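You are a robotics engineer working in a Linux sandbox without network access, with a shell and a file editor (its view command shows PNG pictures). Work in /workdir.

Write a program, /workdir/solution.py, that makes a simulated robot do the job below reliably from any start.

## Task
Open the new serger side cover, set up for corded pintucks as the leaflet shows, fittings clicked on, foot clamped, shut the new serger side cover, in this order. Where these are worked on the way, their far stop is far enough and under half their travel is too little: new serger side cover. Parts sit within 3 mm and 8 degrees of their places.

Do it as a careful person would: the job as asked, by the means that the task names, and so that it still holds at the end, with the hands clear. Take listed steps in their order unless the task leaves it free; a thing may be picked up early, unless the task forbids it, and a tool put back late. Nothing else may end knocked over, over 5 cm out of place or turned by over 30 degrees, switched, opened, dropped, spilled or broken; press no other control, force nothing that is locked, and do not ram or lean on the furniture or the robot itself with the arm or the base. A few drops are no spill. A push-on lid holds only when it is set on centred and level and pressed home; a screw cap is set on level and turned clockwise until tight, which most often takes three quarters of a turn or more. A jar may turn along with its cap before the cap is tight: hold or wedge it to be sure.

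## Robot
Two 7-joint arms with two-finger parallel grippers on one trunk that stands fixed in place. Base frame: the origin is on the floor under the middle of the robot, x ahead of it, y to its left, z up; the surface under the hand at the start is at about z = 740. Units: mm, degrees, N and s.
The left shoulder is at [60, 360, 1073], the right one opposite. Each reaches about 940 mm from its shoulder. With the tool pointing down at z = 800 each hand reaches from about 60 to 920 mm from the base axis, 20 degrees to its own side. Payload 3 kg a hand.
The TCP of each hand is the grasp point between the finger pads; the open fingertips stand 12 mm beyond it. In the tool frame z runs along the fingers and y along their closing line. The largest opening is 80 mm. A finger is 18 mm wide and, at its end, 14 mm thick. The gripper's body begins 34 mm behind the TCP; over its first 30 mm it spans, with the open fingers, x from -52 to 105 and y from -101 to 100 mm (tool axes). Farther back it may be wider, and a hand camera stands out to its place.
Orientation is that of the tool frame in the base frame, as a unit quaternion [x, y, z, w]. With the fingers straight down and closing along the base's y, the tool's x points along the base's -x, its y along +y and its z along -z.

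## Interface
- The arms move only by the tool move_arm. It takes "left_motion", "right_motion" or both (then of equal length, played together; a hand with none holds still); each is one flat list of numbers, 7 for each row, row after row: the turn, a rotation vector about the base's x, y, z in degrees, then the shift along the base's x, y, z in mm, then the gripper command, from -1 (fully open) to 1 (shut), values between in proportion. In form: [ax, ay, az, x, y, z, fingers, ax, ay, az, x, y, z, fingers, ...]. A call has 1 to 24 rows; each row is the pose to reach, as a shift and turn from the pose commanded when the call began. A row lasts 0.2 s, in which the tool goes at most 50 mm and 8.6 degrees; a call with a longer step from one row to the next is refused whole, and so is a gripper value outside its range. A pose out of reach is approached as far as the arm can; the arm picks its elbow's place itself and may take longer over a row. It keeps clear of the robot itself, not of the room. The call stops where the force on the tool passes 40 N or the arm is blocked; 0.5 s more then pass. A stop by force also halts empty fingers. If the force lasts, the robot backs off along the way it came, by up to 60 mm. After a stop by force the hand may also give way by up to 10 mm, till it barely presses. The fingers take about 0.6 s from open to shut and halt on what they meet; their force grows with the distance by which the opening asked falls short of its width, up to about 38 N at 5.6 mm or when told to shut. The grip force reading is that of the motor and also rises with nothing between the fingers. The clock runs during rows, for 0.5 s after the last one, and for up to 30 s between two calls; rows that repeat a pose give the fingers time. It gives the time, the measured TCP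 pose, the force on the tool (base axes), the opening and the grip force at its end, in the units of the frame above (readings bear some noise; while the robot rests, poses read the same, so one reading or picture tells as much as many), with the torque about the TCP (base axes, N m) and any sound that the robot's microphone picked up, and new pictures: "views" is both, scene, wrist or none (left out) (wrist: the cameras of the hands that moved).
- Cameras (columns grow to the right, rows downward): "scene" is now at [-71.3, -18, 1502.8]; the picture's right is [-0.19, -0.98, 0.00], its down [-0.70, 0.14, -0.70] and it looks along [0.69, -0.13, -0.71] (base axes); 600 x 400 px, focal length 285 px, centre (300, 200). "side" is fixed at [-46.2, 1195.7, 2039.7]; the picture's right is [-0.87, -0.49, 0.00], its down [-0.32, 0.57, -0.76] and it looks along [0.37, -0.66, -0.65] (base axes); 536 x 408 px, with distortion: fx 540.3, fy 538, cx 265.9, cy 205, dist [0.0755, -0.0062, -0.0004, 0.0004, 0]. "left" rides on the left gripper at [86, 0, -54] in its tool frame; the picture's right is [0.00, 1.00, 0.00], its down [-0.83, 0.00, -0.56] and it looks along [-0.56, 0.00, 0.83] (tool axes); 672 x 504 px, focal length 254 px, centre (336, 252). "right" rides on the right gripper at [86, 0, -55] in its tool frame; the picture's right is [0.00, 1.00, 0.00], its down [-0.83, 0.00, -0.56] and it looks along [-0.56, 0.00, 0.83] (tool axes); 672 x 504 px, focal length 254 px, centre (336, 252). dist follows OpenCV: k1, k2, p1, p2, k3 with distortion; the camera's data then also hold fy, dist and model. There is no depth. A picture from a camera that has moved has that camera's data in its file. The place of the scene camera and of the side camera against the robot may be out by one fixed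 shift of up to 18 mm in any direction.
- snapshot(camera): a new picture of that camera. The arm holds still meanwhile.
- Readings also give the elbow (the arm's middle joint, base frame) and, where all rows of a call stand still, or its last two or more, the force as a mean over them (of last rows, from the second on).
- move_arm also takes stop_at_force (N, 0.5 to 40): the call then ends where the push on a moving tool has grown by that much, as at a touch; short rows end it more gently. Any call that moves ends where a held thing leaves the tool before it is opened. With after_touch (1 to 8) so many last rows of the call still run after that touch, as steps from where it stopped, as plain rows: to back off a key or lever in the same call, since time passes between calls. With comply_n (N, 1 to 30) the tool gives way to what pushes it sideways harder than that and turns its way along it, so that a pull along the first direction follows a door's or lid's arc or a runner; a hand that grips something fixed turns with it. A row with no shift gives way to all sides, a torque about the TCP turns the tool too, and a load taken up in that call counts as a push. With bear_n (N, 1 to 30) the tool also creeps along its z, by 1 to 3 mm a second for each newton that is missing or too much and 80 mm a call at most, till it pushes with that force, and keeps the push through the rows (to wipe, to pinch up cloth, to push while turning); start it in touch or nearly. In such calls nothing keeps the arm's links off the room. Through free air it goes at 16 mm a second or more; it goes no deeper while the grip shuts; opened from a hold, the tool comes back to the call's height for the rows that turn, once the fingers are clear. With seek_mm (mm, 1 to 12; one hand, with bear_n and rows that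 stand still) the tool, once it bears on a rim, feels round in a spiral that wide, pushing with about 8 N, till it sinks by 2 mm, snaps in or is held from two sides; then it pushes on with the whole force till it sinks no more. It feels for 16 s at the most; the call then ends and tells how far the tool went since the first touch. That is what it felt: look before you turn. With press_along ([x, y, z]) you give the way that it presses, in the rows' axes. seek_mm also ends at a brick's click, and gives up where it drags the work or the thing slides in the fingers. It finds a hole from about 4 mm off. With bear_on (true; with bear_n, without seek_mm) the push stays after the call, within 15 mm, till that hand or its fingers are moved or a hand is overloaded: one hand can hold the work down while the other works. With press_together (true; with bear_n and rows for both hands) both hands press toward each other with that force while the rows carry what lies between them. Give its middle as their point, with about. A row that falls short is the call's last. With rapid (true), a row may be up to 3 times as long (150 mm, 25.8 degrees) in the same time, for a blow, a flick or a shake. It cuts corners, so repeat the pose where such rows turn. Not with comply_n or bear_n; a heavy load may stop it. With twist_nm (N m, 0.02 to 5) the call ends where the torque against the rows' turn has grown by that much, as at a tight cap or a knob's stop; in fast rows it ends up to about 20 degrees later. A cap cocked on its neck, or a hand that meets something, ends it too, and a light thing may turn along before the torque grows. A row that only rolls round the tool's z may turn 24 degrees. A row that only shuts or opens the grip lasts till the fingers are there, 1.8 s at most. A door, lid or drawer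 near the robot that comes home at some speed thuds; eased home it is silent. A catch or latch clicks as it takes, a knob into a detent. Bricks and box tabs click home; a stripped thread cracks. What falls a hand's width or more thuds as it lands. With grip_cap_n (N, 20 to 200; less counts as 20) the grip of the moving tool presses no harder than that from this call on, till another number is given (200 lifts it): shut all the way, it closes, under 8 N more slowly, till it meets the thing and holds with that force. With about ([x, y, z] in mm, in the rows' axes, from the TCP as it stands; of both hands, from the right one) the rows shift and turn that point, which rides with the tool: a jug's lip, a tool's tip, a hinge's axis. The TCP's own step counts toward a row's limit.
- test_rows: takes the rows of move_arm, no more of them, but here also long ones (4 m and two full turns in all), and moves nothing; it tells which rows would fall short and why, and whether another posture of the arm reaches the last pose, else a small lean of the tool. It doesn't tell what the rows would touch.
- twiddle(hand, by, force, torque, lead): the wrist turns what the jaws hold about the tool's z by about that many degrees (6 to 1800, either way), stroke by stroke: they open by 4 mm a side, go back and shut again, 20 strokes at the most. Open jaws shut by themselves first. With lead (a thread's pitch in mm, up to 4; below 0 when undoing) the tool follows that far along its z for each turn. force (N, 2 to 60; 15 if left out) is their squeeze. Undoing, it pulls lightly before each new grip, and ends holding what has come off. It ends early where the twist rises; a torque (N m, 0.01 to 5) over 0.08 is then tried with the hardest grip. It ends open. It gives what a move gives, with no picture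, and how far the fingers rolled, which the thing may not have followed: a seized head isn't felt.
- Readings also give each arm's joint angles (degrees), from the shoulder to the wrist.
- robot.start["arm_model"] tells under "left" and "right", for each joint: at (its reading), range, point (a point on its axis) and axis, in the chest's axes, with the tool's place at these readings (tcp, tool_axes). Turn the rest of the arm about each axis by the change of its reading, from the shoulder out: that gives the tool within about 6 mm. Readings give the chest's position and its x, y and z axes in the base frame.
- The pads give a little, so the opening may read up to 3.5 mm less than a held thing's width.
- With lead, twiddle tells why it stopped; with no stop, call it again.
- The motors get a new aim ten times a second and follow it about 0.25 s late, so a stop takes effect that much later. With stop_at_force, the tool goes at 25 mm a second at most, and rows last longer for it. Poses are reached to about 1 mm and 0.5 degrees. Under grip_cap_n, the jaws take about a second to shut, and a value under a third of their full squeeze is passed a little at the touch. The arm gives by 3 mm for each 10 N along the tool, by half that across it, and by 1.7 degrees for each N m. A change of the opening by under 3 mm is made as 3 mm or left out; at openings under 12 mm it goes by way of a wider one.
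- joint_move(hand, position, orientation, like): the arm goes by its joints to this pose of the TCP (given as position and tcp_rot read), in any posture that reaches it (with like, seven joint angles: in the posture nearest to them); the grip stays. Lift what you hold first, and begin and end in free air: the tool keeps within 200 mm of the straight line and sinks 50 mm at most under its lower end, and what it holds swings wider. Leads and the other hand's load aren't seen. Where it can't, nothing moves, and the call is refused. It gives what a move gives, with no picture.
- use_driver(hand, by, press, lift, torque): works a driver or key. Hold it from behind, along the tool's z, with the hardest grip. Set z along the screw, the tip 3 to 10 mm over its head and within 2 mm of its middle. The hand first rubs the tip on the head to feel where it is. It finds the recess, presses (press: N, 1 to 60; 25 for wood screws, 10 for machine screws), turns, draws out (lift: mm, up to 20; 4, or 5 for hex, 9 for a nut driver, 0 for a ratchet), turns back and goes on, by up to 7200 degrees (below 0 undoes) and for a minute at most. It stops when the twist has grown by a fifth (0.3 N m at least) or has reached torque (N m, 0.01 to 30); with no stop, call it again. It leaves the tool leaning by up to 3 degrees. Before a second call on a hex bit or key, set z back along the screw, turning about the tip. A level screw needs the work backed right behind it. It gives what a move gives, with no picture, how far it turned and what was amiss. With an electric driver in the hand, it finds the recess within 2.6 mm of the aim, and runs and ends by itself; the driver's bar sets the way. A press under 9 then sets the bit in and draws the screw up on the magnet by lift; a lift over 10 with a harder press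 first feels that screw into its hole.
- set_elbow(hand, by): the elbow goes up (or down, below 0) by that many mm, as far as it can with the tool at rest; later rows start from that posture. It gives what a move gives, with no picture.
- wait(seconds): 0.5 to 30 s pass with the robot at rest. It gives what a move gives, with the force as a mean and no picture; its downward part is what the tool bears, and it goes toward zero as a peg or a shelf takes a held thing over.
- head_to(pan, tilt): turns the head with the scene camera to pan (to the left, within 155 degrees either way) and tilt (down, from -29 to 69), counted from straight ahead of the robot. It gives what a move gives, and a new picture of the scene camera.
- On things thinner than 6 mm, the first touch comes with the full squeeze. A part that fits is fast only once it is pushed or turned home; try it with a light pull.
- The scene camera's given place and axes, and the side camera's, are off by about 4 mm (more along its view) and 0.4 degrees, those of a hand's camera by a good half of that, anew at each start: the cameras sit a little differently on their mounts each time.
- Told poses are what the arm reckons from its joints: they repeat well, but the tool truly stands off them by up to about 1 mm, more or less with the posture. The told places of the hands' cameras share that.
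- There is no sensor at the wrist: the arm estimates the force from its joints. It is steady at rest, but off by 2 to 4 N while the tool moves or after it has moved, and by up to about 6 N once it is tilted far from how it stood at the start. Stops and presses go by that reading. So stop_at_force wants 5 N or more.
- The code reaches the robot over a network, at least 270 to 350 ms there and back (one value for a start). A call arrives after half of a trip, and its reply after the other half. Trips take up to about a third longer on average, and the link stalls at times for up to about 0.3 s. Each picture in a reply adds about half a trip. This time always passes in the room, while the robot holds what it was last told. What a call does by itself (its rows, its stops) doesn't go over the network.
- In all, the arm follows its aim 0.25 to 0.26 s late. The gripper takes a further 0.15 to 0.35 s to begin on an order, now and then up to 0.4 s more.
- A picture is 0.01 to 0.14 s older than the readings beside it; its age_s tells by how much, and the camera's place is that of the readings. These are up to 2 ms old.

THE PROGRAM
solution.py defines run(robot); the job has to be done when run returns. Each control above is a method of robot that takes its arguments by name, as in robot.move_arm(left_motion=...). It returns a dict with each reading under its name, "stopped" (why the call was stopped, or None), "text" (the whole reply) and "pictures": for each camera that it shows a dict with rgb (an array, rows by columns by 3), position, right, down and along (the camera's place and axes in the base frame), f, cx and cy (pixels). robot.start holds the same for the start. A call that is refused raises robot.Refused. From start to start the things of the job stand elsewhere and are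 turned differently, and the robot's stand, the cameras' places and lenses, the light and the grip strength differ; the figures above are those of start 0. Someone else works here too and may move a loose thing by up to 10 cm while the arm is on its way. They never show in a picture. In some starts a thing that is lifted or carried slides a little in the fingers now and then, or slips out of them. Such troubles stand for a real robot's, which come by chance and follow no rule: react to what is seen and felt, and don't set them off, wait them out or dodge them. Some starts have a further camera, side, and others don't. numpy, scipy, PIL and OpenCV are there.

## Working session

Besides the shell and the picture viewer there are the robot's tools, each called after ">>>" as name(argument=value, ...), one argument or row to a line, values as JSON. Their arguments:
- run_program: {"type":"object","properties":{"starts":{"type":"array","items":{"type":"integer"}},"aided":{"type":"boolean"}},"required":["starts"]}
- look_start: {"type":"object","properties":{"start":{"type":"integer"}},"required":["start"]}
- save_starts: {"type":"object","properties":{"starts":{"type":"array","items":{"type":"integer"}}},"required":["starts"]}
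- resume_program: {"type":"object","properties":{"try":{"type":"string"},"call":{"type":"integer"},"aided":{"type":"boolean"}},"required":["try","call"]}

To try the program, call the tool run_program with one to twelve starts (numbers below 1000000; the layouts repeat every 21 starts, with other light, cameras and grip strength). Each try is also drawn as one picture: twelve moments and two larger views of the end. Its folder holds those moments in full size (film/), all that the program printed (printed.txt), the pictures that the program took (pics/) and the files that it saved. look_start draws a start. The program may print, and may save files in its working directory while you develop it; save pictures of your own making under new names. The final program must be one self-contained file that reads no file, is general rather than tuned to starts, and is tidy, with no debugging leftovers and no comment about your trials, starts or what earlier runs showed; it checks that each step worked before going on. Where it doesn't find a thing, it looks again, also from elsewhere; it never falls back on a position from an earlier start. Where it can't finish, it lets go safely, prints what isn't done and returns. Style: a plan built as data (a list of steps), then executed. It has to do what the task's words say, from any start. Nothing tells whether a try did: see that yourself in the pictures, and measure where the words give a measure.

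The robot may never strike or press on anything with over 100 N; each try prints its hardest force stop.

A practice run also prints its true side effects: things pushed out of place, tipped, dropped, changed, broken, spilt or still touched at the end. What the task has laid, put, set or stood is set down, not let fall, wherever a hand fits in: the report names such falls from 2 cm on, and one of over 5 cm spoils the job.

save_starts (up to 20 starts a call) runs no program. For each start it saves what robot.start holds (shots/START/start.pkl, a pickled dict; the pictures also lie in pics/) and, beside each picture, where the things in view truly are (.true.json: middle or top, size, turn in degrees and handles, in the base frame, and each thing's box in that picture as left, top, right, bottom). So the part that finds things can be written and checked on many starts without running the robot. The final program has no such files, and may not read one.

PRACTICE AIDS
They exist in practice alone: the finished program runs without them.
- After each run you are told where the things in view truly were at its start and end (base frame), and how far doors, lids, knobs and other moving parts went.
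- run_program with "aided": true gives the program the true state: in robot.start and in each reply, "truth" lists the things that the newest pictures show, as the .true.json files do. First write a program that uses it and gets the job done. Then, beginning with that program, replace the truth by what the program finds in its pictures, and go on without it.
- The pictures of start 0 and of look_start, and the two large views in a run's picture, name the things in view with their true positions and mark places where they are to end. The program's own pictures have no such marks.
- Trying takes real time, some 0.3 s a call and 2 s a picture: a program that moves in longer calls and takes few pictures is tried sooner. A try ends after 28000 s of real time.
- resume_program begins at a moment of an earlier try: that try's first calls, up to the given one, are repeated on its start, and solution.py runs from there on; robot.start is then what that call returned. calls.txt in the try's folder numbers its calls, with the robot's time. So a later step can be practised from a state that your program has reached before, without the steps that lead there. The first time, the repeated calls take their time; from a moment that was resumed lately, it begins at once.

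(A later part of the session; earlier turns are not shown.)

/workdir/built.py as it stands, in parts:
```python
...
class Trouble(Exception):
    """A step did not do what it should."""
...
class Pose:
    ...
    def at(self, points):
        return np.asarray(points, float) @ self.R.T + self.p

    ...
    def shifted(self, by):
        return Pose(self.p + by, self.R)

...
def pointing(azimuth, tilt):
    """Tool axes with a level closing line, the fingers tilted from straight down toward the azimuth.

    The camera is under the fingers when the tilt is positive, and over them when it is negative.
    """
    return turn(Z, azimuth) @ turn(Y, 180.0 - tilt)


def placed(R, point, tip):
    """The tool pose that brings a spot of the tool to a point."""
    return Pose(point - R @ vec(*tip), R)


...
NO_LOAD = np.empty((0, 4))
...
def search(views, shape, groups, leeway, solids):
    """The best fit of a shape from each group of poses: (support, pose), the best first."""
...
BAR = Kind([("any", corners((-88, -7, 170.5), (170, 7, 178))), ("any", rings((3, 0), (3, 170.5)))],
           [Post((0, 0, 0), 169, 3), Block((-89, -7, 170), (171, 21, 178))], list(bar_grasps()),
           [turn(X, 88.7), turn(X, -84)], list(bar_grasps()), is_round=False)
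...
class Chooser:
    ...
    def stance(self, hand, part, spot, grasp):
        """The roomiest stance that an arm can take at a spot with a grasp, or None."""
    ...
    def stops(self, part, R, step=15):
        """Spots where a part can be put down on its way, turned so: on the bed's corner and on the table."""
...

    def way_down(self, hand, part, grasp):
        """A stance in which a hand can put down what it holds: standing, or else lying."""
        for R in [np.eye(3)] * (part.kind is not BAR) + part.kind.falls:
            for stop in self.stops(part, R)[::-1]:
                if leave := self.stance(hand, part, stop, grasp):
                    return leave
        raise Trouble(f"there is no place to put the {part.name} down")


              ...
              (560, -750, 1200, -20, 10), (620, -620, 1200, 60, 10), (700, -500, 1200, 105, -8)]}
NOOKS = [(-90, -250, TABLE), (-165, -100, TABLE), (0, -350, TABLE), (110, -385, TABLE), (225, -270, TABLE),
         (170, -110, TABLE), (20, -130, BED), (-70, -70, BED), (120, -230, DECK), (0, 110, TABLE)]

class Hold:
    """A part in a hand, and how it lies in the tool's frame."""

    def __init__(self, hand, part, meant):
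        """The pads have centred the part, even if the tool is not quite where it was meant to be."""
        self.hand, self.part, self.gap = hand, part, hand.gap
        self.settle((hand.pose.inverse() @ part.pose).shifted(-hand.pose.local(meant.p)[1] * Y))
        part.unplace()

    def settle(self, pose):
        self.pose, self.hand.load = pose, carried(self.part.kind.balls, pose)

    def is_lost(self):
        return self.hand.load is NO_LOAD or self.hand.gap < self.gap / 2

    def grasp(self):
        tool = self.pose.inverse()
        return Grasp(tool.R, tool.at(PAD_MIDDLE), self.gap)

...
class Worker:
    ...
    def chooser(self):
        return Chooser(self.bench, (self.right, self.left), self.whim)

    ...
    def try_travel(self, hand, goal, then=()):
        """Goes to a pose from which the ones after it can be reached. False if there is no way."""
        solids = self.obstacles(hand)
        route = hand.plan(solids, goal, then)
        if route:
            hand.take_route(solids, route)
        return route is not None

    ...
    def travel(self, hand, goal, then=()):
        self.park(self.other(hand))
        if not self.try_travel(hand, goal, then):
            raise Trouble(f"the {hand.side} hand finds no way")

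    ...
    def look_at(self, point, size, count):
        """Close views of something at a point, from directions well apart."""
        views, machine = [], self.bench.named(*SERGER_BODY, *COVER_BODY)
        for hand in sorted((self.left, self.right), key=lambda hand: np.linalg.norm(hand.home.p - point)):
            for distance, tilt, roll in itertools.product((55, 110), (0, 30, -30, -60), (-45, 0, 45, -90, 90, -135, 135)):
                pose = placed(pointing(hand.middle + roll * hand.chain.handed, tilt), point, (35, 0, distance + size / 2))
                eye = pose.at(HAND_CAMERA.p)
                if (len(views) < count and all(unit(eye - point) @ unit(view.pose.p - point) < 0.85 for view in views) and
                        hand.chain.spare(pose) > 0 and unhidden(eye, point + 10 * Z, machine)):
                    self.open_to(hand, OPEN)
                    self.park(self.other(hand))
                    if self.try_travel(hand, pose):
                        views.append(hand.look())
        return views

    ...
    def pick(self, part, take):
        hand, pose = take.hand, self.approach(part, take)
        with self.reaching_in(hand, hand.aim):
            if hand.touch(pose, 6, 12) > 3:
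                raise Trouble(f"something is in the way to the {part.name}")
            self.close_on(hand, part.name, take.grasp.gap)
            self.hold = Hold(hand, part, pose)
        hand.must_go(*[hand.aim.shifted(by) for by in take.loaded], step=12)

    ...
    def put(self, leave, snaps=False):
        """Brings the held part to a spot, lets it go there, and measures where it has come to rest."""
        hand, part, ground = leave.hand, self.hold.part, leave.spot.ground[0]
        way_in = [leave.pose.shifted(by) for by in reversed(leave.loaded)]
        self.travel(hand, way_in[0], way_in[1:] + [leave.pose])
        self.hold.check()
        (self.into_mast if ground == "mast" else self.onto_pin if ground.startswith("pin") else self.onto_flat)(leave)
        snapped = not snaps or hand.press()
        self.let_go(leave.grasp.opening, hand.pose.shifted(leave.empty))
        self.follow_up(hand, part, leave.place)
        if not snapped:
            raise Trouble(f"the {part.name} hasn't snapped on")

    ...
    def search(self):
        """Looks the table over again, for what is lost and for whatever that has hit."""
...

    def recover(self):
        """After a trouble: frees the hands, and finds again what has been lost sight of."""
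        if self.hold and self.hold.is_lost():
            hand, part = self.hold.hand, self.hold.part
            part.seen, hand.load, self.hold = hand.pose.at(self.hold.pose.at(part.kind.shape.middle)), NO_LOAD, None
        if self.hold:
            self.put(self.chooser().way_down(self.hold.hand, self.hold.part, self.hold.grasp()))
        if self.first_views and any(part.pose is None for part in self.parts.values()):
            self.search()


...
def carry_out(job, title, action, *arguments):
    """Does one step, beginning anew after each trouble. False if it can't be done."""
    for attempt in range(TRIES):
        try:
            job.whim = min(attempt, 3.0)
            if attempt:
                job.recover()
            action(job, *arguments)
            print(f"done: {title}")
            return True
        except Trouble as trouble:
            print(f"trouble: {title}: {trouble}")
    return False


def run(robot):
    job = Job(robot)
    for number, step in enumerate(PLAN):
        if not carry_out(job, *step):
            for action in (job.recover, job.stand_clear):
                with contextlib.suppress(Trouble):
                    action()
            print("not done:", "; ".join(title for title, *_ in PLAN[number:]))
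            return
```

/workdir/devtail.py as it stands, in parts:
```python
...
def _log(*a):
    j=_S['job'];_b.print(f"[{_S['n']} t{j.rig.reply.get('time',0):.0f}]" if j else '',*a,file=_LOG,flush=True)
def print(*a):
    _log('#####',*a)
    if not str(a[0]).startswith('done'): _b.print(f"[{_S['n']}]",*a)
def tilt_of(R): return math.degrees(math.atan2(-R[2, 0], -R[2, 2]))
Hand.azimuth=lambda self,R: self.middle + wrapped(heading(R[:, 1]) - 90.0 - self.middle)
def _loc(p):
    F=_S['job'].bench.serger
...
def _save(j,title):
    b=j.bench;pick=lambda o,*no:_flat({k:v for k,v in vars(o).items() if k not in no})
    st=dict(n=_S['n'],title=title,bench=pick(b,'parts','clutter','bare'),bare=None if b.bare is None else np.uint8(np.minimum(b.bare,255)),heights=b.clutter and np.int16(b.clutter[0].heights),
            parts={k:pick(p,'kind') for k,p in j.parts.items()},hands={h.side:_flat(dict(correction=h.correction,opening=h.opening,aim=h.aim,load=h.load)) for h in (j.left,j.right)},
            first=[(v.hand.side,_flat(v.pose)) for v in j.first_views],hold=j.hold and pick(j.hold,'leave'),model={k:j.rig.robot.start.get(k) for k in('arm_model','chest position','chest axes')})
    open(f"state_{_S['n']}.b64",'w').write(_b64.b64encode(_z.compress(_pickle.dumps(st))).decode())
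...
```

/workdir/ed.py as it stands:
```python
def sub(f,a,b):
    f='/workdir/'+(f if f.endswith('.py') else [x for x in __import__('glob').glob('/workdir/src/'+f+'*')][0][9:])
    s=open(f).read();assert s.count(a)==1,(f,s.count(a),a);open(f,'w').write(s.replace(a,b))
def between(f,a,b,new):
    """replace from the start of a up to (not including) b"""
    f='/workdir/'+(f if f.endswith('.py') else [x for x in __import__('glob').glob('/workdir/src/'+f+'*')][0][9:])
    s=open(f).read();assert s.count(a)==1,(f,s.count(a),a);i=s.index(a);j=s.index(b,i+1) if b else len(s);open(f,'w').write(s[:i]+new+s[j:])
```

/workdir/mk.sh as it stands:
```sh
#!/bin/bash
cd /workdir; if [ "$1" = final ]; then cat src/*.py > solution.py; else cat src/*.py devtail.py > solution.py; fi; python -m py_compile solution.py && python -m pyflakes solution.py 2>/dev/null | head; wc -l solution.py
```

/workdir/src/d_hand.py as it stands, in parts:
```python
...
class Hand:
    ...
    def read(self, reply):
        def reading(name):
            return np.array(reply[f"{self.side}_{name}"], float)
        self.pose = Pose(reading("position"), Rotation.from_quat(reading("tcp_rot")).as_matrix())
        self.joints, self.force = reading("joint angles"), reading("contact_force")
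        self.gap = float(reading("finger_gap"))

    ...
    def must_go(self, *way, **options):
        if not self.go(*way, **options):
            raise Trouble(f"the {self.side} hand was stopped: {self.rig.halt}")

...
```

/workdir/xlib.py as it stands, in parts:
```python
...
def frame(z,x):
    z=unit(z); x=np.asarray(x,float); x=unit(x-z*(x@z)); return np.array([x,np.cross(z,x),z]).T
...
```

```bash
cd /workdir; export OMP_NUM_THREADS=1; python - <<'E'
from ed import *
between('i_','    def way_down(self','','''    def ways_down(self, hand, part, grasp):
        """The stances in which a hand can put down what it holds: standing, or else lying."""
        for R in [np.eye(3)] * (part.kind is not BAR) + part.kind.falls:
            yield from filter(None, (self.stance(hand, part, stop, grasp) for stop in self.stops(part, R)[::-1]))
''')
sub('j_','''    """A part in a hand, and how it lies in the tool's frame."""

    def __init__(self, hand, part, meant):
        """The pads have centred the part, even if the tool is not quite where it was meant to be."""
        self.hand, self.part, self.gap = hand, part, hand.gap
''','''    """A part in a hand, how it lies in the tool's frame, and the stances in which it could be put back."""

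    def __init__(self, hand, part, meant, *back):
        """The pads have centred the part, even if the tool is not quite where it was meant to be."""
        self.hand, self.part, self.gap, self.back = hand, part, hand.gap, back
''')
sub('j_','''            self.hold = Hold(hand, part, pose)
        hand.must_go(*[hand''','''            self.hold = Hold(hand, part, pose, take)
        hand.must_go(*[hand''')
sub('j_','''        way_in = [leave.pose.shifted(by) for by in reversed(leave.loaded)]
        self.travel(hand, way_in[0], way_in[1:] + [leave.pose])
''','''        self.travel(hand, *way_in(leave))
''')
sub('j_','''

class Hold:''','''

def way_in(stance):
    """Where a loaded hand begins to take a stance, and the poses from there on."""
    first, *rest = (stance.pose.shifted(by) for by in reversed(stance.loaded))
    return first, [*rest, stance.pose]


class Hold:''')
between('j_','    def recover(self):','','''    def free_hands(self):
        """Puts down what is held, at the first free place that there is a way to, or else where it was taken from."""
        hold = self.hold
        if hold and hold.is_lost():
            hold.part.seen = hold.hand.pose.at(hold.pose.at(hold.part.kind.shape.middle))
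            hold.hand.load, self.hold = NO_LOAD, None
        elif hold:
            stances = itertools.chain(self.chooser().ways_down(hold.hand, hold.part, hold.grasp()), hold.back)
            leave = next((leave for leave in stances if self.try_travel(hold.hand, *way_in(leave))), None)
            if leave is None:
                raise Trouble(f"there is no place to put the {hold.part.name} down")
            self.put(leave)

    def recover(self):
        """After a trouble: frees the hands, and finds again what has been lost sight of."""
        self.free_hands()
        if self.first_views and any(part.pose is None for part in self.parts.values()):
            self.search()
''')
sub('j_','''            for distance, tilt, roll in itertools.product((55, 110), (0, 30, -30, -60), (-45, 0, 45, -90, 90, -135, 135)):
                pose = placed(pointing(hand.middle + roll * hand.chain.handed, tilt), point, (35, 0, distance + size / 2))
''','''            for aim, tilt, roll in itertools.product(AIMS, (0, 30, -30, -60), (-45, 0, 45, -90, 90, -135, 135)):
                pose = placed(pointing(hand.middle + roll * hand.chain.handed, tilt), point, aim + size / 2 * Z)
''')
sub('j_','''NOOKS = [''','''AIMS = [(35, 0, 55), (35, 0, 110), (-50, 0, 140)]
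NOOKS = [''')
sub('k_','''        except Trouble as trouble:
            print(f"trouble''','''        except Exception as trouble:
            print(f"trouble''')
sub('k_','''            for action in (job.recover, job.stand_clear):
                with contextlib.suppress(Trouble):''','''            for action in (job.free_hands, job.stand_clear):
                with contextlib.suppress(Exception):''')
s=open('devtail.py').read()
s=s.replace('''    if not str(a[0]).startswith('done'): _b.print(f"[{_S['n']}]",*a)''','''    if not str(a[0]).startswith('done'): _b.print(f"[{_S['n']}]",*a)
    import sys
    e=sys.exc_info()[1]
    if e is not None and not isinstance(e,Trouble): _b.print('BUG',_tb.format_exc()[-500:]);_log('BUG',_tb.format_exc())''')
s=s.replace("hold=j.hold and pick(j.hold,'leave')","hold=j.hold and {**pick(j.hold,'back'),'back':()}")
open('devtail.py','w').write(s)
E
./mk.sh; cat dev.py | head -30; (timeout 560 python t_choose.py 0 1 2 3 4 5 6 7 8 9 10 > /tmp/c1.txt 2>&1 &) ; timeout 560 python t_choose.py 11 12 13 14 15 16 17 18 19 20; sleep 20; cat /tmp/c1.txt
```

```text
2492 solution.py
import sys,glob,pickle,json
sys.path.insert(0,'/workdir')
def source(): return ''.join(open(f).read() for f in sorted(glob.glob('/workdir/src/*.py')))
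import os
if open('/workdir/built.py').read()!=source():
    open(f'/workdir/built.{os.getpid()}','w').write(source());os.replace(f'/workdir/built.{os.getpid()}','/workdir/built.py')
from built import *
class Fake:
    class Refused(Exception):pass
    def __init__(s,n): s.start=pickle.load(open(f'/workdir/shots/{n}/start.pkl','rb'))
def things(s):
    th={}
    for f in sorted(glob.glob(f'/workdir/shots/{s}/pics/*.true.json')):
        for t in json.load(open(f))['things']: th.setdefault((t['name'],tuple(t['centre'])),t)
    return list(th.values())
def true_frame(s):
    p=[t for t in things(s) if 'side cover' in t['name']][0]['pivot'];return level(p[0],p[1],0,20)
import os
from PIL import Image
def picture(png):
    c=json.load(open(png[:-4]+'.json'));c['rgb']=np.array(Image.open(png).convert('RGB'));return c
def load_view(rig,png,gap=80,tool=None):
    h=rig.left if png.endswith('left.png') else rig.right
    c=picture(png);h.gap=gap
    cam=Pose(c['position'],Rotation.from_matrix(np.array([c[n] for n in ('right','down','along')]).T).as_matrix())
    h.pose=tool or cam@HAND_CAMERA.inverse()
    v=View(h,c);v.name=os.path.basename(png)[:-4];return v
def survey_views(run,n=12):
    s=int(run.split('start')[1]);rig=Rig(Fake(s%21))
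    fs=sorted(glob.glob(f'/workdir/runs/{run}/pics/*_left.png')+glob.glob(f'/workdir/runs/{run}/pics/*_right.png'))[:n]
11 foo:L35(9,7) gui:L30(12,11) hol:R10 hol:R10 hol:R30(12s,12) yel:R0 ora:R0 blu:R0 ree:R-60(12,6) cap:R10(12,11) bar:R-90>90a40 13s
12 foo:L30(9,5) gui:L30(7,11) hol:R10 hol:R10 hol:R10 yel:R0 ora:R0 blu:R20(12s,12) ree:R-60(12,6) cap:R10(12,11) bar:R90>-90a0 13s
13 foo:L35(8,7) gui:L30(12,11) hol:R0@b+L40(12,11)^17 hol:R10@b+L-30(11,11) hol:R-40(12,11)^17 yel:R0@b+L50 ora:R-50 blu:R50 ree:R-20(12,4) cap:R10(12,11) bar:R-90(11,11)a0 68s
14 foo:L20(7,12)@b+L30(12,6) gui:L30(12,11) hol:L30 hol:R-10 hol:R10(12,8) yel:R50(12,10) ora:R10 blu:R30(12s,12) ree:R-60(12,6) cap:R10(12,11) bar:R-89>90(9,12)a20 30s
15 foo:L35(8,7) gui:L30(12,11) hol:L20 hol:R-10 hol:R0(12,11) yel:R50(12,10) ora:R10 blu:R10 ree:R-60(12s,6) cap:R10(12,11) bar:R-90>90a80 24s
16 foo:L30(9,5) gui:L30(12,11) hol:R10 hol:R10 hol:R10 yel:R0 ora:R0 blu:R0 ree:R-60(12s,6) cap:R10(12,11) bar:R-90a0 13s
17 foo:L35(9,7) gui:L30(12,11) hol:R30(12,4) hol:R-10 hol:R30(12,4) yel:R50 ora:R20 blu:R40(12s,11) ree:R-20(12,4) cap:R10(12,11) bar:R-90>90a60 42s
18 foo:L35(9,7) gui:L30(12,11) hol:L20(11,12) hol:R-10 hol:R-50 yel:R50(12,10) ora:R10 blu:R40(10s,12) ree:R-60(12,6) cap:R10(12,11) bar:R-90a0 23s
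19 foo:L30(9,5) gui:L30(12,11) hol:R10 hol:R10 hol:ASIDER10@t+R20(12s,12) yel:R0 ora:R0 blu:R10 ree:R-60(12s,6) cap:R10(12,11) bar:R-90a0 23s
20 foo:L35(8,7) gui:L30(12,11) hol:R10 hol:R10 hol:R10(11s,12) yel:R0 ora:R0 blu:R0 ree:R-60(12s,6) cap:R10(12,11) bar:R-90>90a20 11s
0 foo:L35(9,7) gui:L30(12,11) hol:R10 hol:R10 hol:R40(6s,11) yel:R0 ora:R0 blu:R0 ree:R-60(12,6) cap:R10(12,11) bar:R-90>90a60 14s
1 foo:L35(8,7) gui:L30(12,11) hol:R10 hol:R10 hol:R10 yel:R0 ora:R10 blu:R40(12s,12) ree:R-60(12,6) cap:R10(12,11) bar:R-90a0 14s
2 foo:L35(8,7) gui:L30(3,11) hol:R40(12,11)^17 hol:R-10(12,11) hol:R-10(12,7) yel:R-50(12,9) ora:R-20 blu:R30 ree:R-60(12,6) cap:R10(12,11) bar:R-90(11,11)a0 46s
3 foo:L30(9,5) gui:L30(12,11) hol:R10 hol:R10 hol:R10 yel:R0 ora:R0 blu:R20(11s,12) ree:R-60(12s,6) cap:R10(12,11) bar:R90>-90a0 13s
4 foo:L30(9,5) gui:L30(12,11) hol:R10 hol:R10 hol:ASIDER0@t+R30(12s,12) yel:R0 ora:R0 blu:R0 ree:R-60(12,6) cap:R10(12,11) bar:R-90>90a40 15s
5 foo:L30(9,5) gui:L30(12,11) hol:R10 hol:R10 hol:R10 yel:R0 ora:R0 blu:R10 ree:R-60(12,6) cap:R10(12,11) bar:R-89a0 18s
6 foo:L35(9,7) gui:L30(12,11) hol:R10 hol:R10 hol:R10 yel:R0 ora:R0 blu:R50(12s,12) ree:R-60(12s,6) cap:R10(12,11) bar:R-90>90(7,12)a40 14s
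7 foo:L35(8,7) gui:L30(12,11) hol:R10 hol:R10 hol:R10 yel:R0 ora:R0 blu:R40(12s,12) ree:R-60(12,6) cap:R10(12,11) bar:R-90>90a60 13s
8 foo:L30(9,5) gui:L30(12,11) hol:R10 hol:R10 hol:R10 yel:R0 ora:R0 blu:R0 ree:R-60(12,6) cap:R10(12,11) bar:R-90(8,8)a0 17s
9 foo:L35(8,7) gui:L30(12,11) hol:L-30 hol:R-10 hol:R-50(7s,12) yel:R50(12,10) ora:R10 blu:R10 ree:R-60(12,6) cap:R10(12,11) bar:R-90>90a40 27s
10 foo:L30(9,5) gui:L30(12,11) hol:R10 hol:R10 hol:R10 yel:R0 ora:R0 blu:R0 ree:R-60(12,6) cap:R10(12,11) bar:R-90>90(8,12)a40 14s
```

```bash
cd /workdir; ./mk.sh; grep -c "def free_hands" solution.py; rm -rf /tmp/src_045; cp -r src /tmp/src_045; ls runs | tail -3; df -h /workdir | tail -1
```

```text
2492 solution.py
1
044_start16
044_start2
044_start3
/dev/vda        252G  3.5G   78G   5% /
```

>>> run_program(
  starts=[24,37,38,26,36,40,34,25],
)

```text
start 24: the program ran to its end; ended at 1057 s after 490 calls; force stops 0; side effects: none; picture: runs/045_start24/film.png
truly, at the start (base frame, mm): new serger side cover middle [429.0, 81.0, 809.0], turned to -0.0 degrees (shut 0.0, open 55.0); corded tuck foot middle [478.0, 272.0, 764.0], turned -122.0 degrees; cone holder middle [499.0, -299.0, 762.0], turned -96.0 degrees; serger cone middle [642.0, -386.0, 796.0], turned -89.0 degrees; cone holder middle [561.0, -380.0, 762.0], turned -75.0 degrees; serger cone middle [734.0, -402.0, 796.0], turned -70.0 degrees; cone holder middle [445.0, -495.0, 762.0], turned -65.0 degrees; serger cone middle [617.0, -256.0, 796.0], turned -93.0 degrees; cord reel middle [509.0, -195.0, 758.0], turned -56.0 degrees; pintuck guide middle [455.0, 227.0, 763.0], turned -122.0 degrees; reel cap middle [459.0, -370.0, 746.0], turned -85.0 degrees; thread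 bar middle [840.0, -259.0, 840.0], turned -148.0 degrees; new serger stitch length dial middle [572.0, -183.0, 962.0], turned to 90.0 degrees (shut 0.0, open 180.0); new serger hem selector middle [521.0, -132.0, 964.0], slid to -0.0 (shut 0.0, open 14.0); new serger presser foot lever middle [441.0, 148.0, 912.0], turned to 0.0 degrees (shut 0.0, open 50.0); new serger presser bar middle [500.0, 57.0, 898.0], slid to 0.0 (shut 0.0, open 7.0)
truly, at the end (base frame, mm): new serger side cover middle [429.0, 81.0, 809.0], turned to -0.0 degrees (shut 0.0, open 55.0); corded tuck foot middle [463.0, 44.0, 859.0], turned -70.0 degrees; cone holder middle [700.0, -70.0, 971.0], turned 108.0 degrees; serger cone middle [675.0, -3.0, 1009.0], turned -90.0 degrees; cone holder middle [721.0, -143.0, 971.0], turned 0.0 degrees; serger cone middle [700.0, -71.0, 1009.0], turned -51.0 degrees; cone holder middle [675.0, -2.0, 971.0], turned 135.0 degrees; serger cone middle [722.0, -144.0, 1009.0], turned -60.0 degrees; cord reel middle [636.0, -179.0, 967.0], turned 19.0 degrees; pintuck guide middle [421.0, 32.0, 856.0], turned -72.0 degrees; reel cap middle [635.0, -180.0, 991.0], turned -53.0 degrees; thread bar middle [637.0, -72.0, 1198.0], turned -71.0 degrees; new serger presser foot lever middle [446.0, 150.0, 900.0], turned to 50.0 degrees (shut 0.0, open 50.0); new serger stitch length dial middle [572.0, -183.0, 962.0], turned to 90.0 degrees (shut 0.0, open 180.0); new serger hem selector middle [521.0, -132.0, 964.0], slid to -0.0 (shut 0.0, open 14.0)
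truly, parts that move: new serger side cover turns from 0 (shut) to 55 (open) degrees: -0 at the start, -0 to 55 on the way, -0 at the end; new serger stitch length dial turns from 0 (shut) to 180 (open) degrees: 90 at the start, 90 to 90 on the way, 90 at the end; new serger hem selector slides from 0 (shut) to 14 (open) mm: -0 at the start, -0 to -0 on the way, -0 at the end; new serger presser foot lever turns from 0 (shut) to 50 (open) degrees: 0 at the start, 0 to 50 on the way, 50 at the end; new serger presser bar slides from 0 (shut) to 7 (open) mm: 0 at the start, 0 to 6.5 on the way, 6.5 at the end; new serger speed slider slides from 0 (shut) to 20 (open) mm: 0 at the start, 0 to 0 on the way, 0 at the end; new serger needle bar slides from 0 (shut) to 14 (open) mm: -0 at the start, -0 to -0 on the way, -0 at the end; new serger threading door turns from 0 (shut) to 85 (open) degrees: -0 at the start, -0 to -0 on the way, -0 at the end
calls 490 cpu 157

start 37: the program ran to its end; ended at 1035 s after 489 calls; force stops 0; side effects: none; picture: runs/045_start37/film.png
truly, at the start (base frame, mm): new serger side cover middle [429.0, 81.0, 809.0], turned to -0.0 degrees (shut 0.0, open 55.0); corded tuck foot middle [563.0, 285.0, 764.0], turned -112.0 degrees; cone holder middle [457.0, -294.0, 762.0], turned -116.0 degrees; serger cone middle [723.0, -334.0, 796.0], turned -114.0 degrees; cone holder middle [544.0, -376.0, 762.0], turned -85.0 degrees; serger cone middle [658.0, -426.0, 796.0], turned -72.0 degrees; cone holder middle [496.0, -467.0, 762.0], turned -83.0 degrees; serger cone middle [628.0, -276.0, 796.0], turned -74.0 degrees; cord reel middle [481.0, -178.0, 758.0], turned -111.0 degrees; pintuck guide middle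 [548.0, 236.0, 763.0], turned -112.0 degrees; reel cap middle [351.0, -335.0, 746.0], turned -88.0 degrees; thread bar middle [913.0, -206.0, 840.0], turned -153.0 degrees; new serger stitch length dial middle [572.0, -183.0, 962.0], turned to 90.0 degrees (shut 0.0, open 180.0); new serger presser foot lever middle [441.0, 148.0, 912.0], turned to 0.0 degrees (shut 0.0, open 50.0); new serger hem selector middle [521.0, -132.0, 964.0], slid to -0.0 (shut 0.0, open 14.0); new serger speed slider middle [476.0, 0.0, 959.0], slid to 0.0 (shut 0.0, open 20.0)
truly, at the end (base frame, mm): new serger side cover middle [429.0, 81.0, 809.0], turned to 0.0 degrees (shut 0.0, open 55.0); corded tuck foot middle [464.0, 43.0, 859.0], turned -75.0 degrees; cone holder middle [700.0, -70.0, 971.0], turned 89.0 degrees; serger cone middle [675.0, -3.0, 1009.0], turned -99.0 degrees; cone holder middle [722.0, -144.0, 971.0], turned -10.0 degrees; serger cone middle [700.0, -70.0, 1009.0], turned -52.0 degrees; cone holder middle [676.0, -3.0, 971.0], turned 123.0 degrees; serger cone middle [722.0, -144.0, 1009.0], turned -39.0 degrees; cord reel middle [635.0, -179.0, 967.0], turned -82.0 degrees; pintuck guide middle [420.0, 32.0, 856.0], turned -70.0 degrees; reel cap middle [635.0, -180.0, 991.0], turned -49.0 degrees; thread bar middle [635.0, -73.0, 1198.0], turned -69.0 degrees; new serger presser foot lever middle [446.0, 150.0, 900.0], turned to 50.0 degrees (shut 0.0, open 50.0); new serger stitch length dial middle [572.0, -183.0, 962.0], turned to 90.0 degrees (shut 0.0, open 180.0); new serger hem selector middle [521.0, -132.0, 964.0], slid to -0.0 (shut 0.0, open 14.0)
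truly, parts that move: new serger side cover turns from 0 (shut) to 55 (open) degrees: -0 at the start, -0 to 55 on the way, 0 at the end; new serger stitch length dial turns from 0 (shut) to 180 (open) degrees: 90 at the start, 90 to 90 on the way, 90 at the end; new serger presser foot lever turns from 0 (shut) to 50 (open) degrees: 0 at the start, 0 to 50 on the way, 50 at the end; new serger hem selector slides from 0 (shut) to 14 (open) mm: -0 at the start, -0 to -0 on the way, -0 at the end; new serger speed slider slides from 0 (shut) to 20 (open) mm: 0 at the start, 0 to 0 on the way, 0 at the end; new serger presser bar slides from 0 (shut) to 7 (open) mm: 0 at the start, 0 to 6.6 on the way, 6.6 at the end; new serger needle bar slides from 0 (shut) to 14 (open) mm: -0 at the start, -0 to -0 on the way, -0 at the end; new serger threading door turns from 0 (shut) to 85 (open) degrees: -0 at the start, -0 to -0 on the way, -0 at the end
calls 489 cpu 142

start 38: the program ran to its end; ended at 1143 s after 511 calls; force stops 0; side effects: none; picture: runs/045_start38/film.png
truly, at the start (base frame, mm): new serger side cover middle [579.0, -69.0, 809.0], turned to -0.0 degrees (shut 0.0, open 55.0); corded tuck foot middle [701.0, 251.0, 764.0], turned -83.0 degrees; cone holder middle [613.0, -399.0, 762.0], turned -114.0 degrees; serger cone middle [779.0, -529.0, 796.0], turned -83.0 degrees; cone holder middle [679.0, -531.0, 762.0], turned -87.0 degrees; serger cone middle [783.0, -636.0, 796.0], turned -97.0 degrees; cone holder middle [611.0, -592.0, 762.0], turned -88.0 degrees; serger cone middle [773.0, -397.0, 796.0], turned -55.0 degrees; cord reel middle [497.0, -394.0, 758.0], turned -87.0 degrees; pintuck guide middle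 [711.0, 201.0, 763.0], turned -83.0 degrees; reel cap middle [699.0, -453.0, 746.0], turned -96.0 degrees; thread bar middle [974.0, -464.0, 840.0], turned 172.0 degrees; new serger hem selector middle [671.0, -282.0, 964.0], slid to -0.0 (shut 0.0, open 14.0); new serger stitch length dial middle [722.0, -333.0, 962.0], turned to 90.0 degrees (shut 0.0, open 180.0); new serger speed slider middle [626.0, -150.0, 959.0], slid to 0.0 (shut 0.0, open 20.0); new serger presser foot lever middle [591.0, -2.0, 912.0], turned to 0.0 degrees (shut 0.0, open 50.0)
truly, at the end (base frame, mm): new serger side cover middle [579.0, -69.0, 809.0], turned to 0.0 degrees (shut 0.0, open 55.0); corded tuck foot middle [613.0, -106.0, 859.0], turned -70.0 degrees; cone holder middle [826.0, -152.0, 971.0], turned 67.0 degrees; serger cone middle [825.0, -153.0, 1009.0], turned -161.0 degrees; cone holder middle [871.0, -294.0, 971.0], turned -72.0 degrees; serger cone middle [850.0, -221.0, 1009.0], turned -98.0 degrees; cone holder middle [850.0, -221.0, 971.0], turned 168.0 degrees; serger cone middle [871.0, -295.0, 1009.0], turned -45.0 degrees; cord reel middle [786.0, -331.0, 967.0], turned 147.0 degrees; pintuck guide middle [570.0, -118.0, 856.0], turned -70.0 degrees; reel cap middle [785.0, -330.0, 991.0], turned -67.0 degrees; thread bar middle [788.0, -222.0, 1198.0], turned -72.0 degrees; new serger hem selector middle [671.0, -282.0, 964.0], slid to -0.0 (shut 0.0, open 14.0); new serger stitch length dial middle [722.0, -333.0, 962.0], turned to 90.0 degrees (shut 0.0, open 180.0)
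truly, parts that move: new serger side cover turns from 0 (shut) to 55 (open) degrees: -0 at the start, -0 to 55 on the way, 0 at the end; new serger hem selector slides from 0 (shut) to 14 (open) mm: -0 at the start, -0 to -0 on the way, -0 at the end; new serger stitch length dial turns from 0 (shut) to 180 (open) degrees: 90 at the start, 90 to 90 on the way, 90 at the end; new serger speed slider slides from 0 (shut) to 20 (open) mm: 0 at the start, 0 to 0 on the way, 0 at the end; new serger presser foot lever turns from 0 (shut) to 50 (open) degrees: 0 at the start, 0 to 50 on the way, 50 at the end; new serger threading door turns from 0 (shut) to 85 (open) degrees: -0 at the start, -0 to -0 on the way, -0 at the end; new serger needle bar slides from 0 (shut) to 14 (open) mm: -0 at the start, -0 to -0 on the way, -0 at the end; new serger differential feed lever turns from -15 (shut) to 38 (open) degrees: -0 at the start, -0 to -0 on the way, -0 at the end
[213] trouble: put a cone holder on the middle pin: what was gripped has slipped out of the fingers
calls 511 cpu 186

start 26: the program ran to its end; ended at 1050 s after 495 calls; force stops 0; side effects: none; picture: runs/045_start26/film.png
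truly, at the start (base frame, mm): new serger side cover middle [429.0, 81.0, 809.0], turned to -0.0 degrees (shut 0.0, open 55.0); corded tuck foot middle [602.0, 377.0, 764.0], turned -55.0 degrees; cone holder middle [490.0, -259.0, 762.0], turned -75.0 degrees; serger cone middle [611.0, -374.0, 796.0], turned -92.0 degrees; cone holder middle [524.0, -376.0, 762.0], turned -92.0 degrees; serger cone middle [605.0, -491.0, 796.0], turned -94.0 degrees; cone holder middle [521.0, -479.0, 762.0], turned -120.0 degrees; serger cone middle [613.0, -271.0, 796.0], turned -67.0 degrees; cord reel middle [456.0, -187.0, 758.0], turned -78.0 degrees; pintuck guide middle [634.0, 337.0, 763.0], turned -55.0 degrees; reel cap middle [458.0, -394.0, 746.0], turned -96.0 degrees; thread bar middle [785.0, -402.0, 840.0], turned 151.0 degrees; new serger speed slider middle [476.0, 0.0, 959.0], slid to 0.0 (shut 0.0, open 20.0); new serger presser foot lever middle [441.0, 148.0, 912.0], turned to 0.0 degrees (shut 0.0, open 50.0); new serger stitch length dial middle [572.0, -183.0, 962.0], turned to 90.0 degrees (shut 0.0, open 180.0); new serger hem selector middle [521.0, -132.0, 964.0], slid to -0.0 (shut 0.0, open 14.0)
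truly, at the end (base frame, mm): new serger side cover middle [429.0, 81.0, 809.0], turned to 0.0 degrees (shut 0.0, open 55.0); corded tuck foot middle [464.0, 43.0, 859.0], turned -70.0 degrees; cone holder middle [675.0, -2.0, 971.0], turned 127.0 degrees; serger cone middle [675.0, -3.0, 1009.0], turned -92.0 degrees; cone holder middle [721.0, -144.0, 971.0], turned -22.0 degrees; serger cone middle [699.0, -71.0, 1009.0], turned -67.0 degrees; cone holder middle [700.0, -70.0, 971.0], turned 93.0 degrees; serger cone middle [720.0, -144.0, 1009.0], turned -68.0 degrees; cord reel middle [635.0, -180.0, 967.0], turned -53.0 degrees; pintuck guide middle [420.0, 32.0, 856.0], turned -71.0 degrees; reel cap middle [635.0, -180.0, 991.0], turned -65.0 degrees; thread bar middle [637.0, -72.0, 1198.0], turned -71.0 degrees; new serger presser foot lever middle [446.0, 150.0, 900.0], turned to 50.0 degrees (shut 0.0, open 50.0); new serger stitch length dial middle [572.0, -183.0, 962.0], turned to 90.0 degrees (shut 0.0, open 180.0); new serger hem selector middle [521.0, -132.0, 964.0], slid to -0.0 (shut 0.0, open 14.0)
truly, parts that move: new serger side cover turns from 0 (shut) to 55 (open) degrees: -0 at the start, -0 to 55 on the way, 0 at the end; new serger speed slider slides from 0 (shut) to 20 (open) mm: 0 at the start, 0 to 0 on the way, 0 at the end; new serger presser foot lever turns from 0 (shut) to 50 (open) degrees: 0 at the start, 0 to 50 on the way, 50 at the end; new serger stitch length dial turns from 0 (shut) to 180 (open) degrees: 90 at the start, 90 to 90 on the way, 90 at the end; new serger hem selector slides from 0 (shut) to 14 (open) mm: -0 at the start, -0 to -0 on the way, -0 at the end; new serger presser bar slides from 0 (shut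) to 7 (open) mm: 0 at the start, 0 to 6.6 on the way, 6.5 at the end; new serger needle bar slides from 0 (shut) to 14 (open) mm: -0 at the start, -0 to -0 on the way, -0 at the end; new serger threading door turns from 0 (shut) to 85 (open) degrees: -0 at the start, -0 to -0 on the way, -0 at the end
[330] trouble: put the blue cone on the right pin: what was gripped has slipped out of the fingers
calls 495 cpu 166

start 36: the program ran to its end; ended at 1019 s after 460 calls; force stops 0; side effects: none; picture: runs/045_start36/film.png
truly, at the start (base frame, mm): new serger side cover middle [479.0, 131.0, 809.0], turned to -0.0 degrees (shut 0.0, open 55.0); corded tuck foot middle [617.0, 370.0, 764.0], turned -73.0 degrees; cone holder middle [598.0, -236.0, 762.0], turned -74.0 degrees; serger cone middle [766.0, -323.0, 796.0], turned -113.0 degrees; cone holder middle [515.0, -247.0, 762.0], turned -95.0 degrees; serger cone middle [676.0, -415.0, 796.0], turned -101.0 degrees; cone holder middle [581.0, -333.0, 762.0], turned -115.0 degrees; serger cone middle [735.0, -204.0, 796.0], turned -80.0 degrees; cord reel middle [575.0, -167.0, 758.0], turned -83.0 degrees; pintuck guide middle [636.0, 322.0, 763.0], turned -73.0 degrees; reel cap middle [501.0, -182.0, 746.0], turned -102.0 degrees; thread bar middle [968.0, -207.0, 840.0], turned 150.0 degrees; new serger stitch length dial middle [622.0, -133.0, 962.0], turned to 90.0 degrees (shut 0.0, open 180.0); new serger hem selector middle [571.0, -82.0, 964.0], slid to -0.0 (shut 0.0, open 14.0); new serger speed slider middle [526.0, 50.0, 959.0], slid to 0.0 (shut 0.0, open 20.0); new serger presser foot lever middle [491.0, 198.0, 912.0], turned to 0.0 degrees (shut 0.0, open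 50.0)
truly, at the end (base frame, mm): new serger side cover middle [479.0, 131.0, 809.0], turned to -0.0 degrees (shut 0.0, open 55.0); corded tuck foot middle [514.0, 93.0, 859.0], turned -68.0 degrees; cone holder middle [726.0, 47.0, 971.0], turned 111.0 degrees; serger cone middle [726.0, 46.0, 1009.0], turned -108.0 degrees; cone holder middle [750.0, -20.0, 971.0], turned -135.0 degrees; serger cone middle [750.0, -21.0, 1009.0], turned -31.0 degrees; cone holder middle [771.0, -94.0, 971.0], turned -56.0 degrees; serger cone middle [772.0, -95.0, 1009.0], turned -75.0 degrees; cord reel middle [686.0, -130.0, 967.0], turned -87.0 degrees; pintuck guide middle [470.0, 82.0, 856.0], turned -71.0 degrees; reel cap middle [686.0, -130.0, 991.0], turned -72.0 degrees; thread bar middle [687.0, -22.0, 1198.0], turned -71.0 degrees
truly, parts that move: new serger side cover turns from 0 (shut) to 55 (open) degrees: -0 at the start, -0 to 55 on the way, -0 at the end; new serger stitch length dial turns from 0 (shut) to 180 (open) degrees: 90 at the start, 90 to 90 on the way, 90 at the end; new serger hem selector slides from 0 (shut) to 14 (open) mm: -0 at the start, -0 to -0 on the way, -0 at the end; new serger speed slider slides from 0 (shut) to 20 (open) mm: 0 at the start, 0 to 0 on the way, 0 at the end; new serger presser foot lever turns from 0 (shut) to 50 (open) degrees: 0 at the start, 0 to 50 on the way, 50 at the end; new serger threading door turns from 0 (shut) to 85 (open) degrees: -0 at the start, -0 to -0 on the way, -0 at the end; new serger presser bar slides from 0 (shut) to 7 (open) mm: 0 at the start, 0 to 6.6 on the way, 6.6 at the end; new serger needle bar slides from 0 (shut) to 14 (open) mm: -0 at the start, -0 to -0 on the way, -0 at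 the end
[230] trouble: put a cone holder on the left pin: no longer in its place: holder 2
calls 460 cpu 169

start 40: the program ran to its end; ended at 1263 s after 600 calls; force stops 1, the hardest at 40 N; side effects: none; picture: runs/045_start40/film.png
truly, at the start (base frame, mm): new serger side cover middle [379.0, -69.0, 809.0], turned to -0.0 degrees (shut 0.0, open 55.0); corded tuck foot middle [429.0, 231.0, 764.0], turned -97.0 degrees; cone holder middle [553.0, -393.0, 762.0], turned -117.0 degrees; serger cone middle [646.0, -516.0, 796.0], turned -99.0 degrees; cone holder middle [403.0, -440.0, 762.0], turned -90.0 degrees; serger cone middle [618.0, -623.0, 796.0], turned -78.0 degrees; cone holder middle [479.0, -613.0, 762.0], turned -122.0 degrees; serger cone middle [559.0, -471.0, 796.0], turned -92.0 degrees; cord reel middle [467.0, -357.0, 758.0], turned -121.0 degrees; pintuck guide middle [426.0, 180.0, 763.0], turned -97.0 degrees; reel cap middle [402.0, -542.0, 746.0], turned -76.0 degrees; thread bar middle [751.0, -380.0, 840.0], turned -162.0 degrees; new serger stitch length dial middle [522.0, -333.0, 962.0], turned to 90.0 degrees (shut 0.0, open 180.0); new serger hem selector middle [471.0, -282.0, 964.0], slid to -0.0 (shut 0.0, open 14.0); new serger presser foot lever middle [391.0, -2.0, 912.0], turned to 0.0 degrees (shut 0.0, open 50.0); new serger speed slider middle [426.0, -150.0, 959.0], slid to 0.0 (shut 0.0, open 20.0)
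truly, at the end (base frame, mm): new serger side cover middle [379.0, -69.0, 809.0], turned to -0.0 degrees (shut 0.0, open 55.0); corded tuck foot middle [413.0, -106.0, 859.0], turned -70.0 degrees; cone holder middle [671.0, -293.0, 971.0], turned -62.0 degrees; serger cone middle [626.0, -153.0, 1009.0], turned -100.0 degrees; cone holder middle [625.0, -152.0, 971.0], turned 116.0 degrees; serger cone middle [649.0, -221.0, 1009.0], turned -48.0 degrees; cone holder middle [650.0, -220.0, 971.0], turned 84.0 degrees; serger cone middle [672.0, -294.0, 1009.0], turned -51.0 degrees; cord reel middle [586.0, -330.0, 967.0], turned -25.0 degrees; pintuck guide middle [371.0, -118.0, 856.0], turned -72.0 degrees; reel cap middle [586.0, -330.0, 991.0], turned -46.0 degrees; thread bar middle [585.0, -223.0, 1198.0], turned -68.0 degrees; new serger stitch length dial middle [522.0, -333.0, 962.0], turned to 90.0 degrees (shut 0.0, open 180.0); new serger hem selector middle [471.0, -282.0, 964.0], slid to -0.0 (shut 0.0, open 14.0); new serger speed slider middle [426.0, -150.0, 959.0], slid to 0.0 (shut 0.0, open 20.0); new serger threading door middle [474.0, -281.0, 850.0], turned to -0.0 degrees (shut 0.0, open 85.0)
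truly, parts that move: new serger side cover turns from 0 (shut) to 55 (open) degrees: -0 at the start, -0 to 55 on the way, -0 at the end; new serger stitch length dial turns from 0 (shut) to 180 (open) degrees: 90 at the start, 90 to 90 on the way, 90 at the end; new serger hem selector slides from 0 (shut) to 14 (open) mm: -0 at the start, -0 to -0 on the way, -0 at the end; new serger presser foot lever turns from 0 (shut) to 50 (open) degrees: 0 at the start, 0 to 50 on the way, 50 at the end; new serger speed slider slides from 0 (shut) to 20 (open) mm: 0 at the start, 0 to 0 on the way, 0 at the end; new serger threading door turns from 0 (shut) to 85 (open) degrees: -0 at the start, -0 to -0 on the way, -0 at the end; new serger needle bar slides from 0 (shut) to 14 (open) mm: -0 at the start, -0 to -0 on the way, -0 at the end; new serger differential feed lever turns from -15 (shut) to 38 (open) degrees: -0 at the start, -0 to -0 on the way, -0 at the end
[62] trouble: lay the foot ready on the needle plate: the left hand finds no way
[93] trouble: lay the foot ready on the needle plate: the left hand was stopped: left hand out of reach, approached as far as the arm can: row 2 (row 2: the arm would meet the robot's body; short by 2.0 mm and 4.0 degrees)
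[196] trouble: slide the foot under the presser bar: the right hand was stopped: stopped in row 9 (right hand): the force on the tool changed by as much as was asked; the commanded pose now lies on the row's line, as far along as the tool got
[215] trouble: slide the foot under the presser bar: the foot isn't where it was put
calls 600 cpu 184

start 34: the program ran to its end; ended at 429 s after 198 calls; force stops 0; side effects: none; picture: runs/045_start34/film.png
truly, at the start (base frame, mm): new serger side cover middle [579.0, 131.0, 809.0], turned to -0.0 degrees (shut 0.0, open 55.0); corded tuck foot middle [728.0, 442.0, 764.0], turned -117.0 degrees; cone holder middle [664.0, -247.0, 762.0], turned -81.0 degrees; serger cone middle [773.0, -318.0, 796.0], turned -92.0 degrees; cone holder middle [758.0, -230.0, 762.0], turned -108.0 degrees; serger cone middle [783.0, -460.0, 796.0], turned -92.0 degrees; cone holder middle [643.0, -440.0, 762.0], turned -65.0 degrees; serger cone middle [662.0, -155.0, 796.0], turned -109.0 degrees; cord reel middle [583.0, -250.0, 758.0], turned -100.0 degrees; pintuck guide middle [708.0, 395.0, 763.0], turned -117.0 degrees; reel cap middle [696.0, -326.0, 746.0], turned -85.0 degrees; thread bar middle [949.0, -327.0, 840.0], turned -159.0 degrees; new serger hem selector middle [671.0, -82.0, 964.0], slid to -0.0 (shut 0.0, open 14.0); new serger stitch length dial middle [722.0, -133.0, 962.0], turned to 90.0 degrees (shut 0.0, open 180.0); new serger speed slider middle [626.0, 50.0, 959.0], slid to 0.0 (shut 0.0, open 20.0); new serger presser foot lever middle [591.0, 198.0, 912.0], turned to 0.0 degrees (shut 0.0, open 50.0)
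truly, at the end (base frame, mm): new serger side cover middle [561.0, 179.0, 806.0], turned to 55.0 degrees (shut 0.0, open 55.0); corded tuck foot middle [614.0, 92.0, 859.0], turned -69.0 degrees; cone holder middle [664.0, -247.0, 762.0], turned -81.0 degrees; serger cone middle [773.0, -318.0, 796.0], turned -92.0 degrees; cone holder middle [758.0, -230.0, 762.0], turned -108.0 degrees; serger cone middle [783.0, -460.0, 796.0], turned -92.0 degrees; cone holder middle [643.0, -440.0, 762.0], turned -65.0 degrees; serger cone middle [662.0, -155.0, 796.0], turned -109.0 degrees; cord reel middle [583.0, -250.0, 758.0], turned -100.0 degrees; pintuck guide middle [579.0, 22.0, 862.0], turned -23.0 degrees; reel cap middle [696.0, -326.0, 746.0], turned -85.0 degrees; thread bar middle [949.0, -327.0, 840.0], turned -159.0 degrees; new serger presser foot lever middle [596.0, 200.0, 900.0], turned to 50.0 degrees (shut 0.0, open 50.0)
truly, parts that move: new serger side cover turns from 0 (shut) to 55 (open) degrees: -0 at the start, -0 to 55 on the way, 55 at the end; new serger hem selector slides from 0 (shut) to 14 (open) mm: -0 at the start, -0 to -0 on the way, -0 at the end; new serger stitch length dial turns from 0 (shut) to 180 (open) degrees: 90 at the start, 90 to 90 on the way, 90 at the end; new serger speed slider slides from 0 (shut) to 20 (open) mm: 0 at the start, 0 to 0 on the way, 0 at the end; new serger presser foot lever turns from 0 (shut) to 50 (open) degrees: 0 at the start, 0 to 50 on the way, 50 at the end; new serger threading door turns from 0 (shut) to 85 (open) degrees: -0 at the start, -0 to -0 on the way, -0 at the end; new serger needle bar slides from 0 (shut) to 14 (open) mm: -0 at the start, -0 to -0 on the way, -0 at the end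; new serger presser bar slides from 0 (shut) to 7 (open) mm: 0 at the start, 0 to 6.6 on the way, 6.5 at the end
[179] trouble: click the guide into its pocket: the fingers don't come down beside the guide's tube
[196] trouble: click the guide into its pocket: the guide isn't where it was put
[196] trouble: click the guide into its pocket: no hand can bring the guide to its place
[196] trouble: click the guide into its pocket: no hand can bring the guide to its place
[196] trouble: click the guide into its pocket: no hand can bring the guide to its place
[196] trouble: click the guide into its pocket: no hand can bring the guide to its place
[196] trouble: click the guide into its pocket: no hand can bring the guide to its place
[196] trouble: click the guide into its pocket: no hand can bring the guide to its place
[198] not done: click the guide into its pocket; put a cone holder on the middle pin; put a cone holder on the left pin; put a cone holder on the right pin; put the yellow cone on the middle pin; put the orange cone on the left pin; put the blue cone on the right pin; put the cord reel on the front pin; click the cap on over the reel; stand the thread bar in the mast; turn the bar's long arm to the left; click the bar home; shut the side cover; take the hands clear
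calls 198 cpu 80

start 25: the program ran to its end; ended at 1091 s after 522 calls; force stops 0; side effects: none; picture: runs/045_start25/film.png
truly, at the start (base frame, mm): new serger side cover middle [429.0, -19.0, 809.0], turned to -0.0 degrees (shut 0.0, open 55.0); corded tuck foot middle [474.0, 287.0, 764.0], turned -111.0 degrees; cone holder middle [579.0, -306.0, 762.0], turned -68.0 degrees; serger cone middle [713.0, -397.0, 796.0], turned -72.0 degrees; cone holder middle [641.0, -493.0, 762.0], turned -71.0 degrees; serger cone middle [669.0, -581.0, 796.0], turned -117.0 degrees; cone holder middle [458.0, -604.0, 762.0], turned -65.0 degrees; serger cone middle [606.0, -391.0, 796.0], turned -86.0 degrees; cord reel middle [504.0, -294.0, 758.0], turned -66.0 degrees; pintuck guide middle [460.0, 238.0, 763.0], turned -111.0 degrees; reel cap middle [559.0, -494.0, 746.0], turned -76.0 degrees; thread bar middle [918.0, -308.0, 840.0], turned -175.0 degrees; new serger stitch length dial middle [572.0, -283.0, 962.0], turned to 90.0 degrees (shut 0.0, open 180.0); new serger hem selector middle [521.0, -232.0, 964.0], slid to -0.0 (shut 0.0, open 14.0); new serger presser foot lever middle [441.0, 48.0, 912.0], turned to 0.0 degrees (shut 0.0, open 50.0); new serger speed slider middle [476.0, -100.0, 959.0], slid to 0.0 (shut 0.0, open 20.0)
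truly, at the end (base frame, mm): new serger side cover middle [429.0, -19.0, 809.0], turned to 0.0 degrees (shut 0.0, open 55.0); corded tuck foot middle [464.0, -57.0, 859.0], turned -69.0 degrees; cone holder middle [721.0, -244.0, 971.0], turned -61.0 degrees; serger cone middle [674.0, -104.0, 1009.0], turned -69.0 degrees; cone holder middle [675.0, -103.0, 971.0], turned 129.0 degrees; serger cone middle [701.0, -171.0, 1009.0], turned -92.0 degrees; cone holder middle [700.0, -170.0, 971.0], turned 45.0 degrees; serger cone middle [722.0, -245.0, 1009.0], turned -41.0 degrees; cord reel middle [636.0, -279.0, 967.0], turned 19.0 degrees; pintuck guide middle [420.0, -68.0, 856.0], turned -70.0 degrees; reel cap middle [636.0, -280.0, 991.0], turned -47.0 degrees; thread bar middle [637.0, -172.0, 1198.0], turned -71.0 degrees; new serger stitch length dial middle [572.0, -283.0, 962.0], turned to 90.0 degrees (shut 0.0, open 180.0); new serger hem selector middle [521.0, -232.0, 964.0], slid to -0.0 (shut 0.0, open 14.0)
truly, parts that move: new serger side cover turns from 0 (shut) to 55 (open) degrees: -0 at the start, -0 to 55 on the way, 0 at the end; new serger stitch length dial turns from 0 (shut) to 180 (open) degrees: 90 at the start, 90 to 90 on the way, 90 at the end; new serger hem selector slides from 0 (shut) to 14 (open) mm: -0 at the start, -0 to -0 on the way, -0 at the end; new serger presser foot lever turns from 0 (shut) to 50 (open) degrees: 0 at the start, 0 to 50 on the way, 50 at the end; new serger speed slider slides from 0 (shut) to 20 (open) mm: 0 at the start, 0 to 0 on the way, 0 at the end; new serger threading door turns from 0 (shut) to 85 (open) degrees: -0 at the start, -0 to -0 on the way, -0 at the end; new serger presser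 bar slides from 0 (shut) to 7 (open) mm: 0 at the start, 0 to 6.6 on the way, 6.5 at the end; new serger needle bar slides from 0 (shut) to 14 (open) mm: -0 at the start, -0 to -0 on the way, -0 at the end
[308] trouble: put a cone holder on the right pin: no longer in its place: holder 3
calls 522 cpu 154
```

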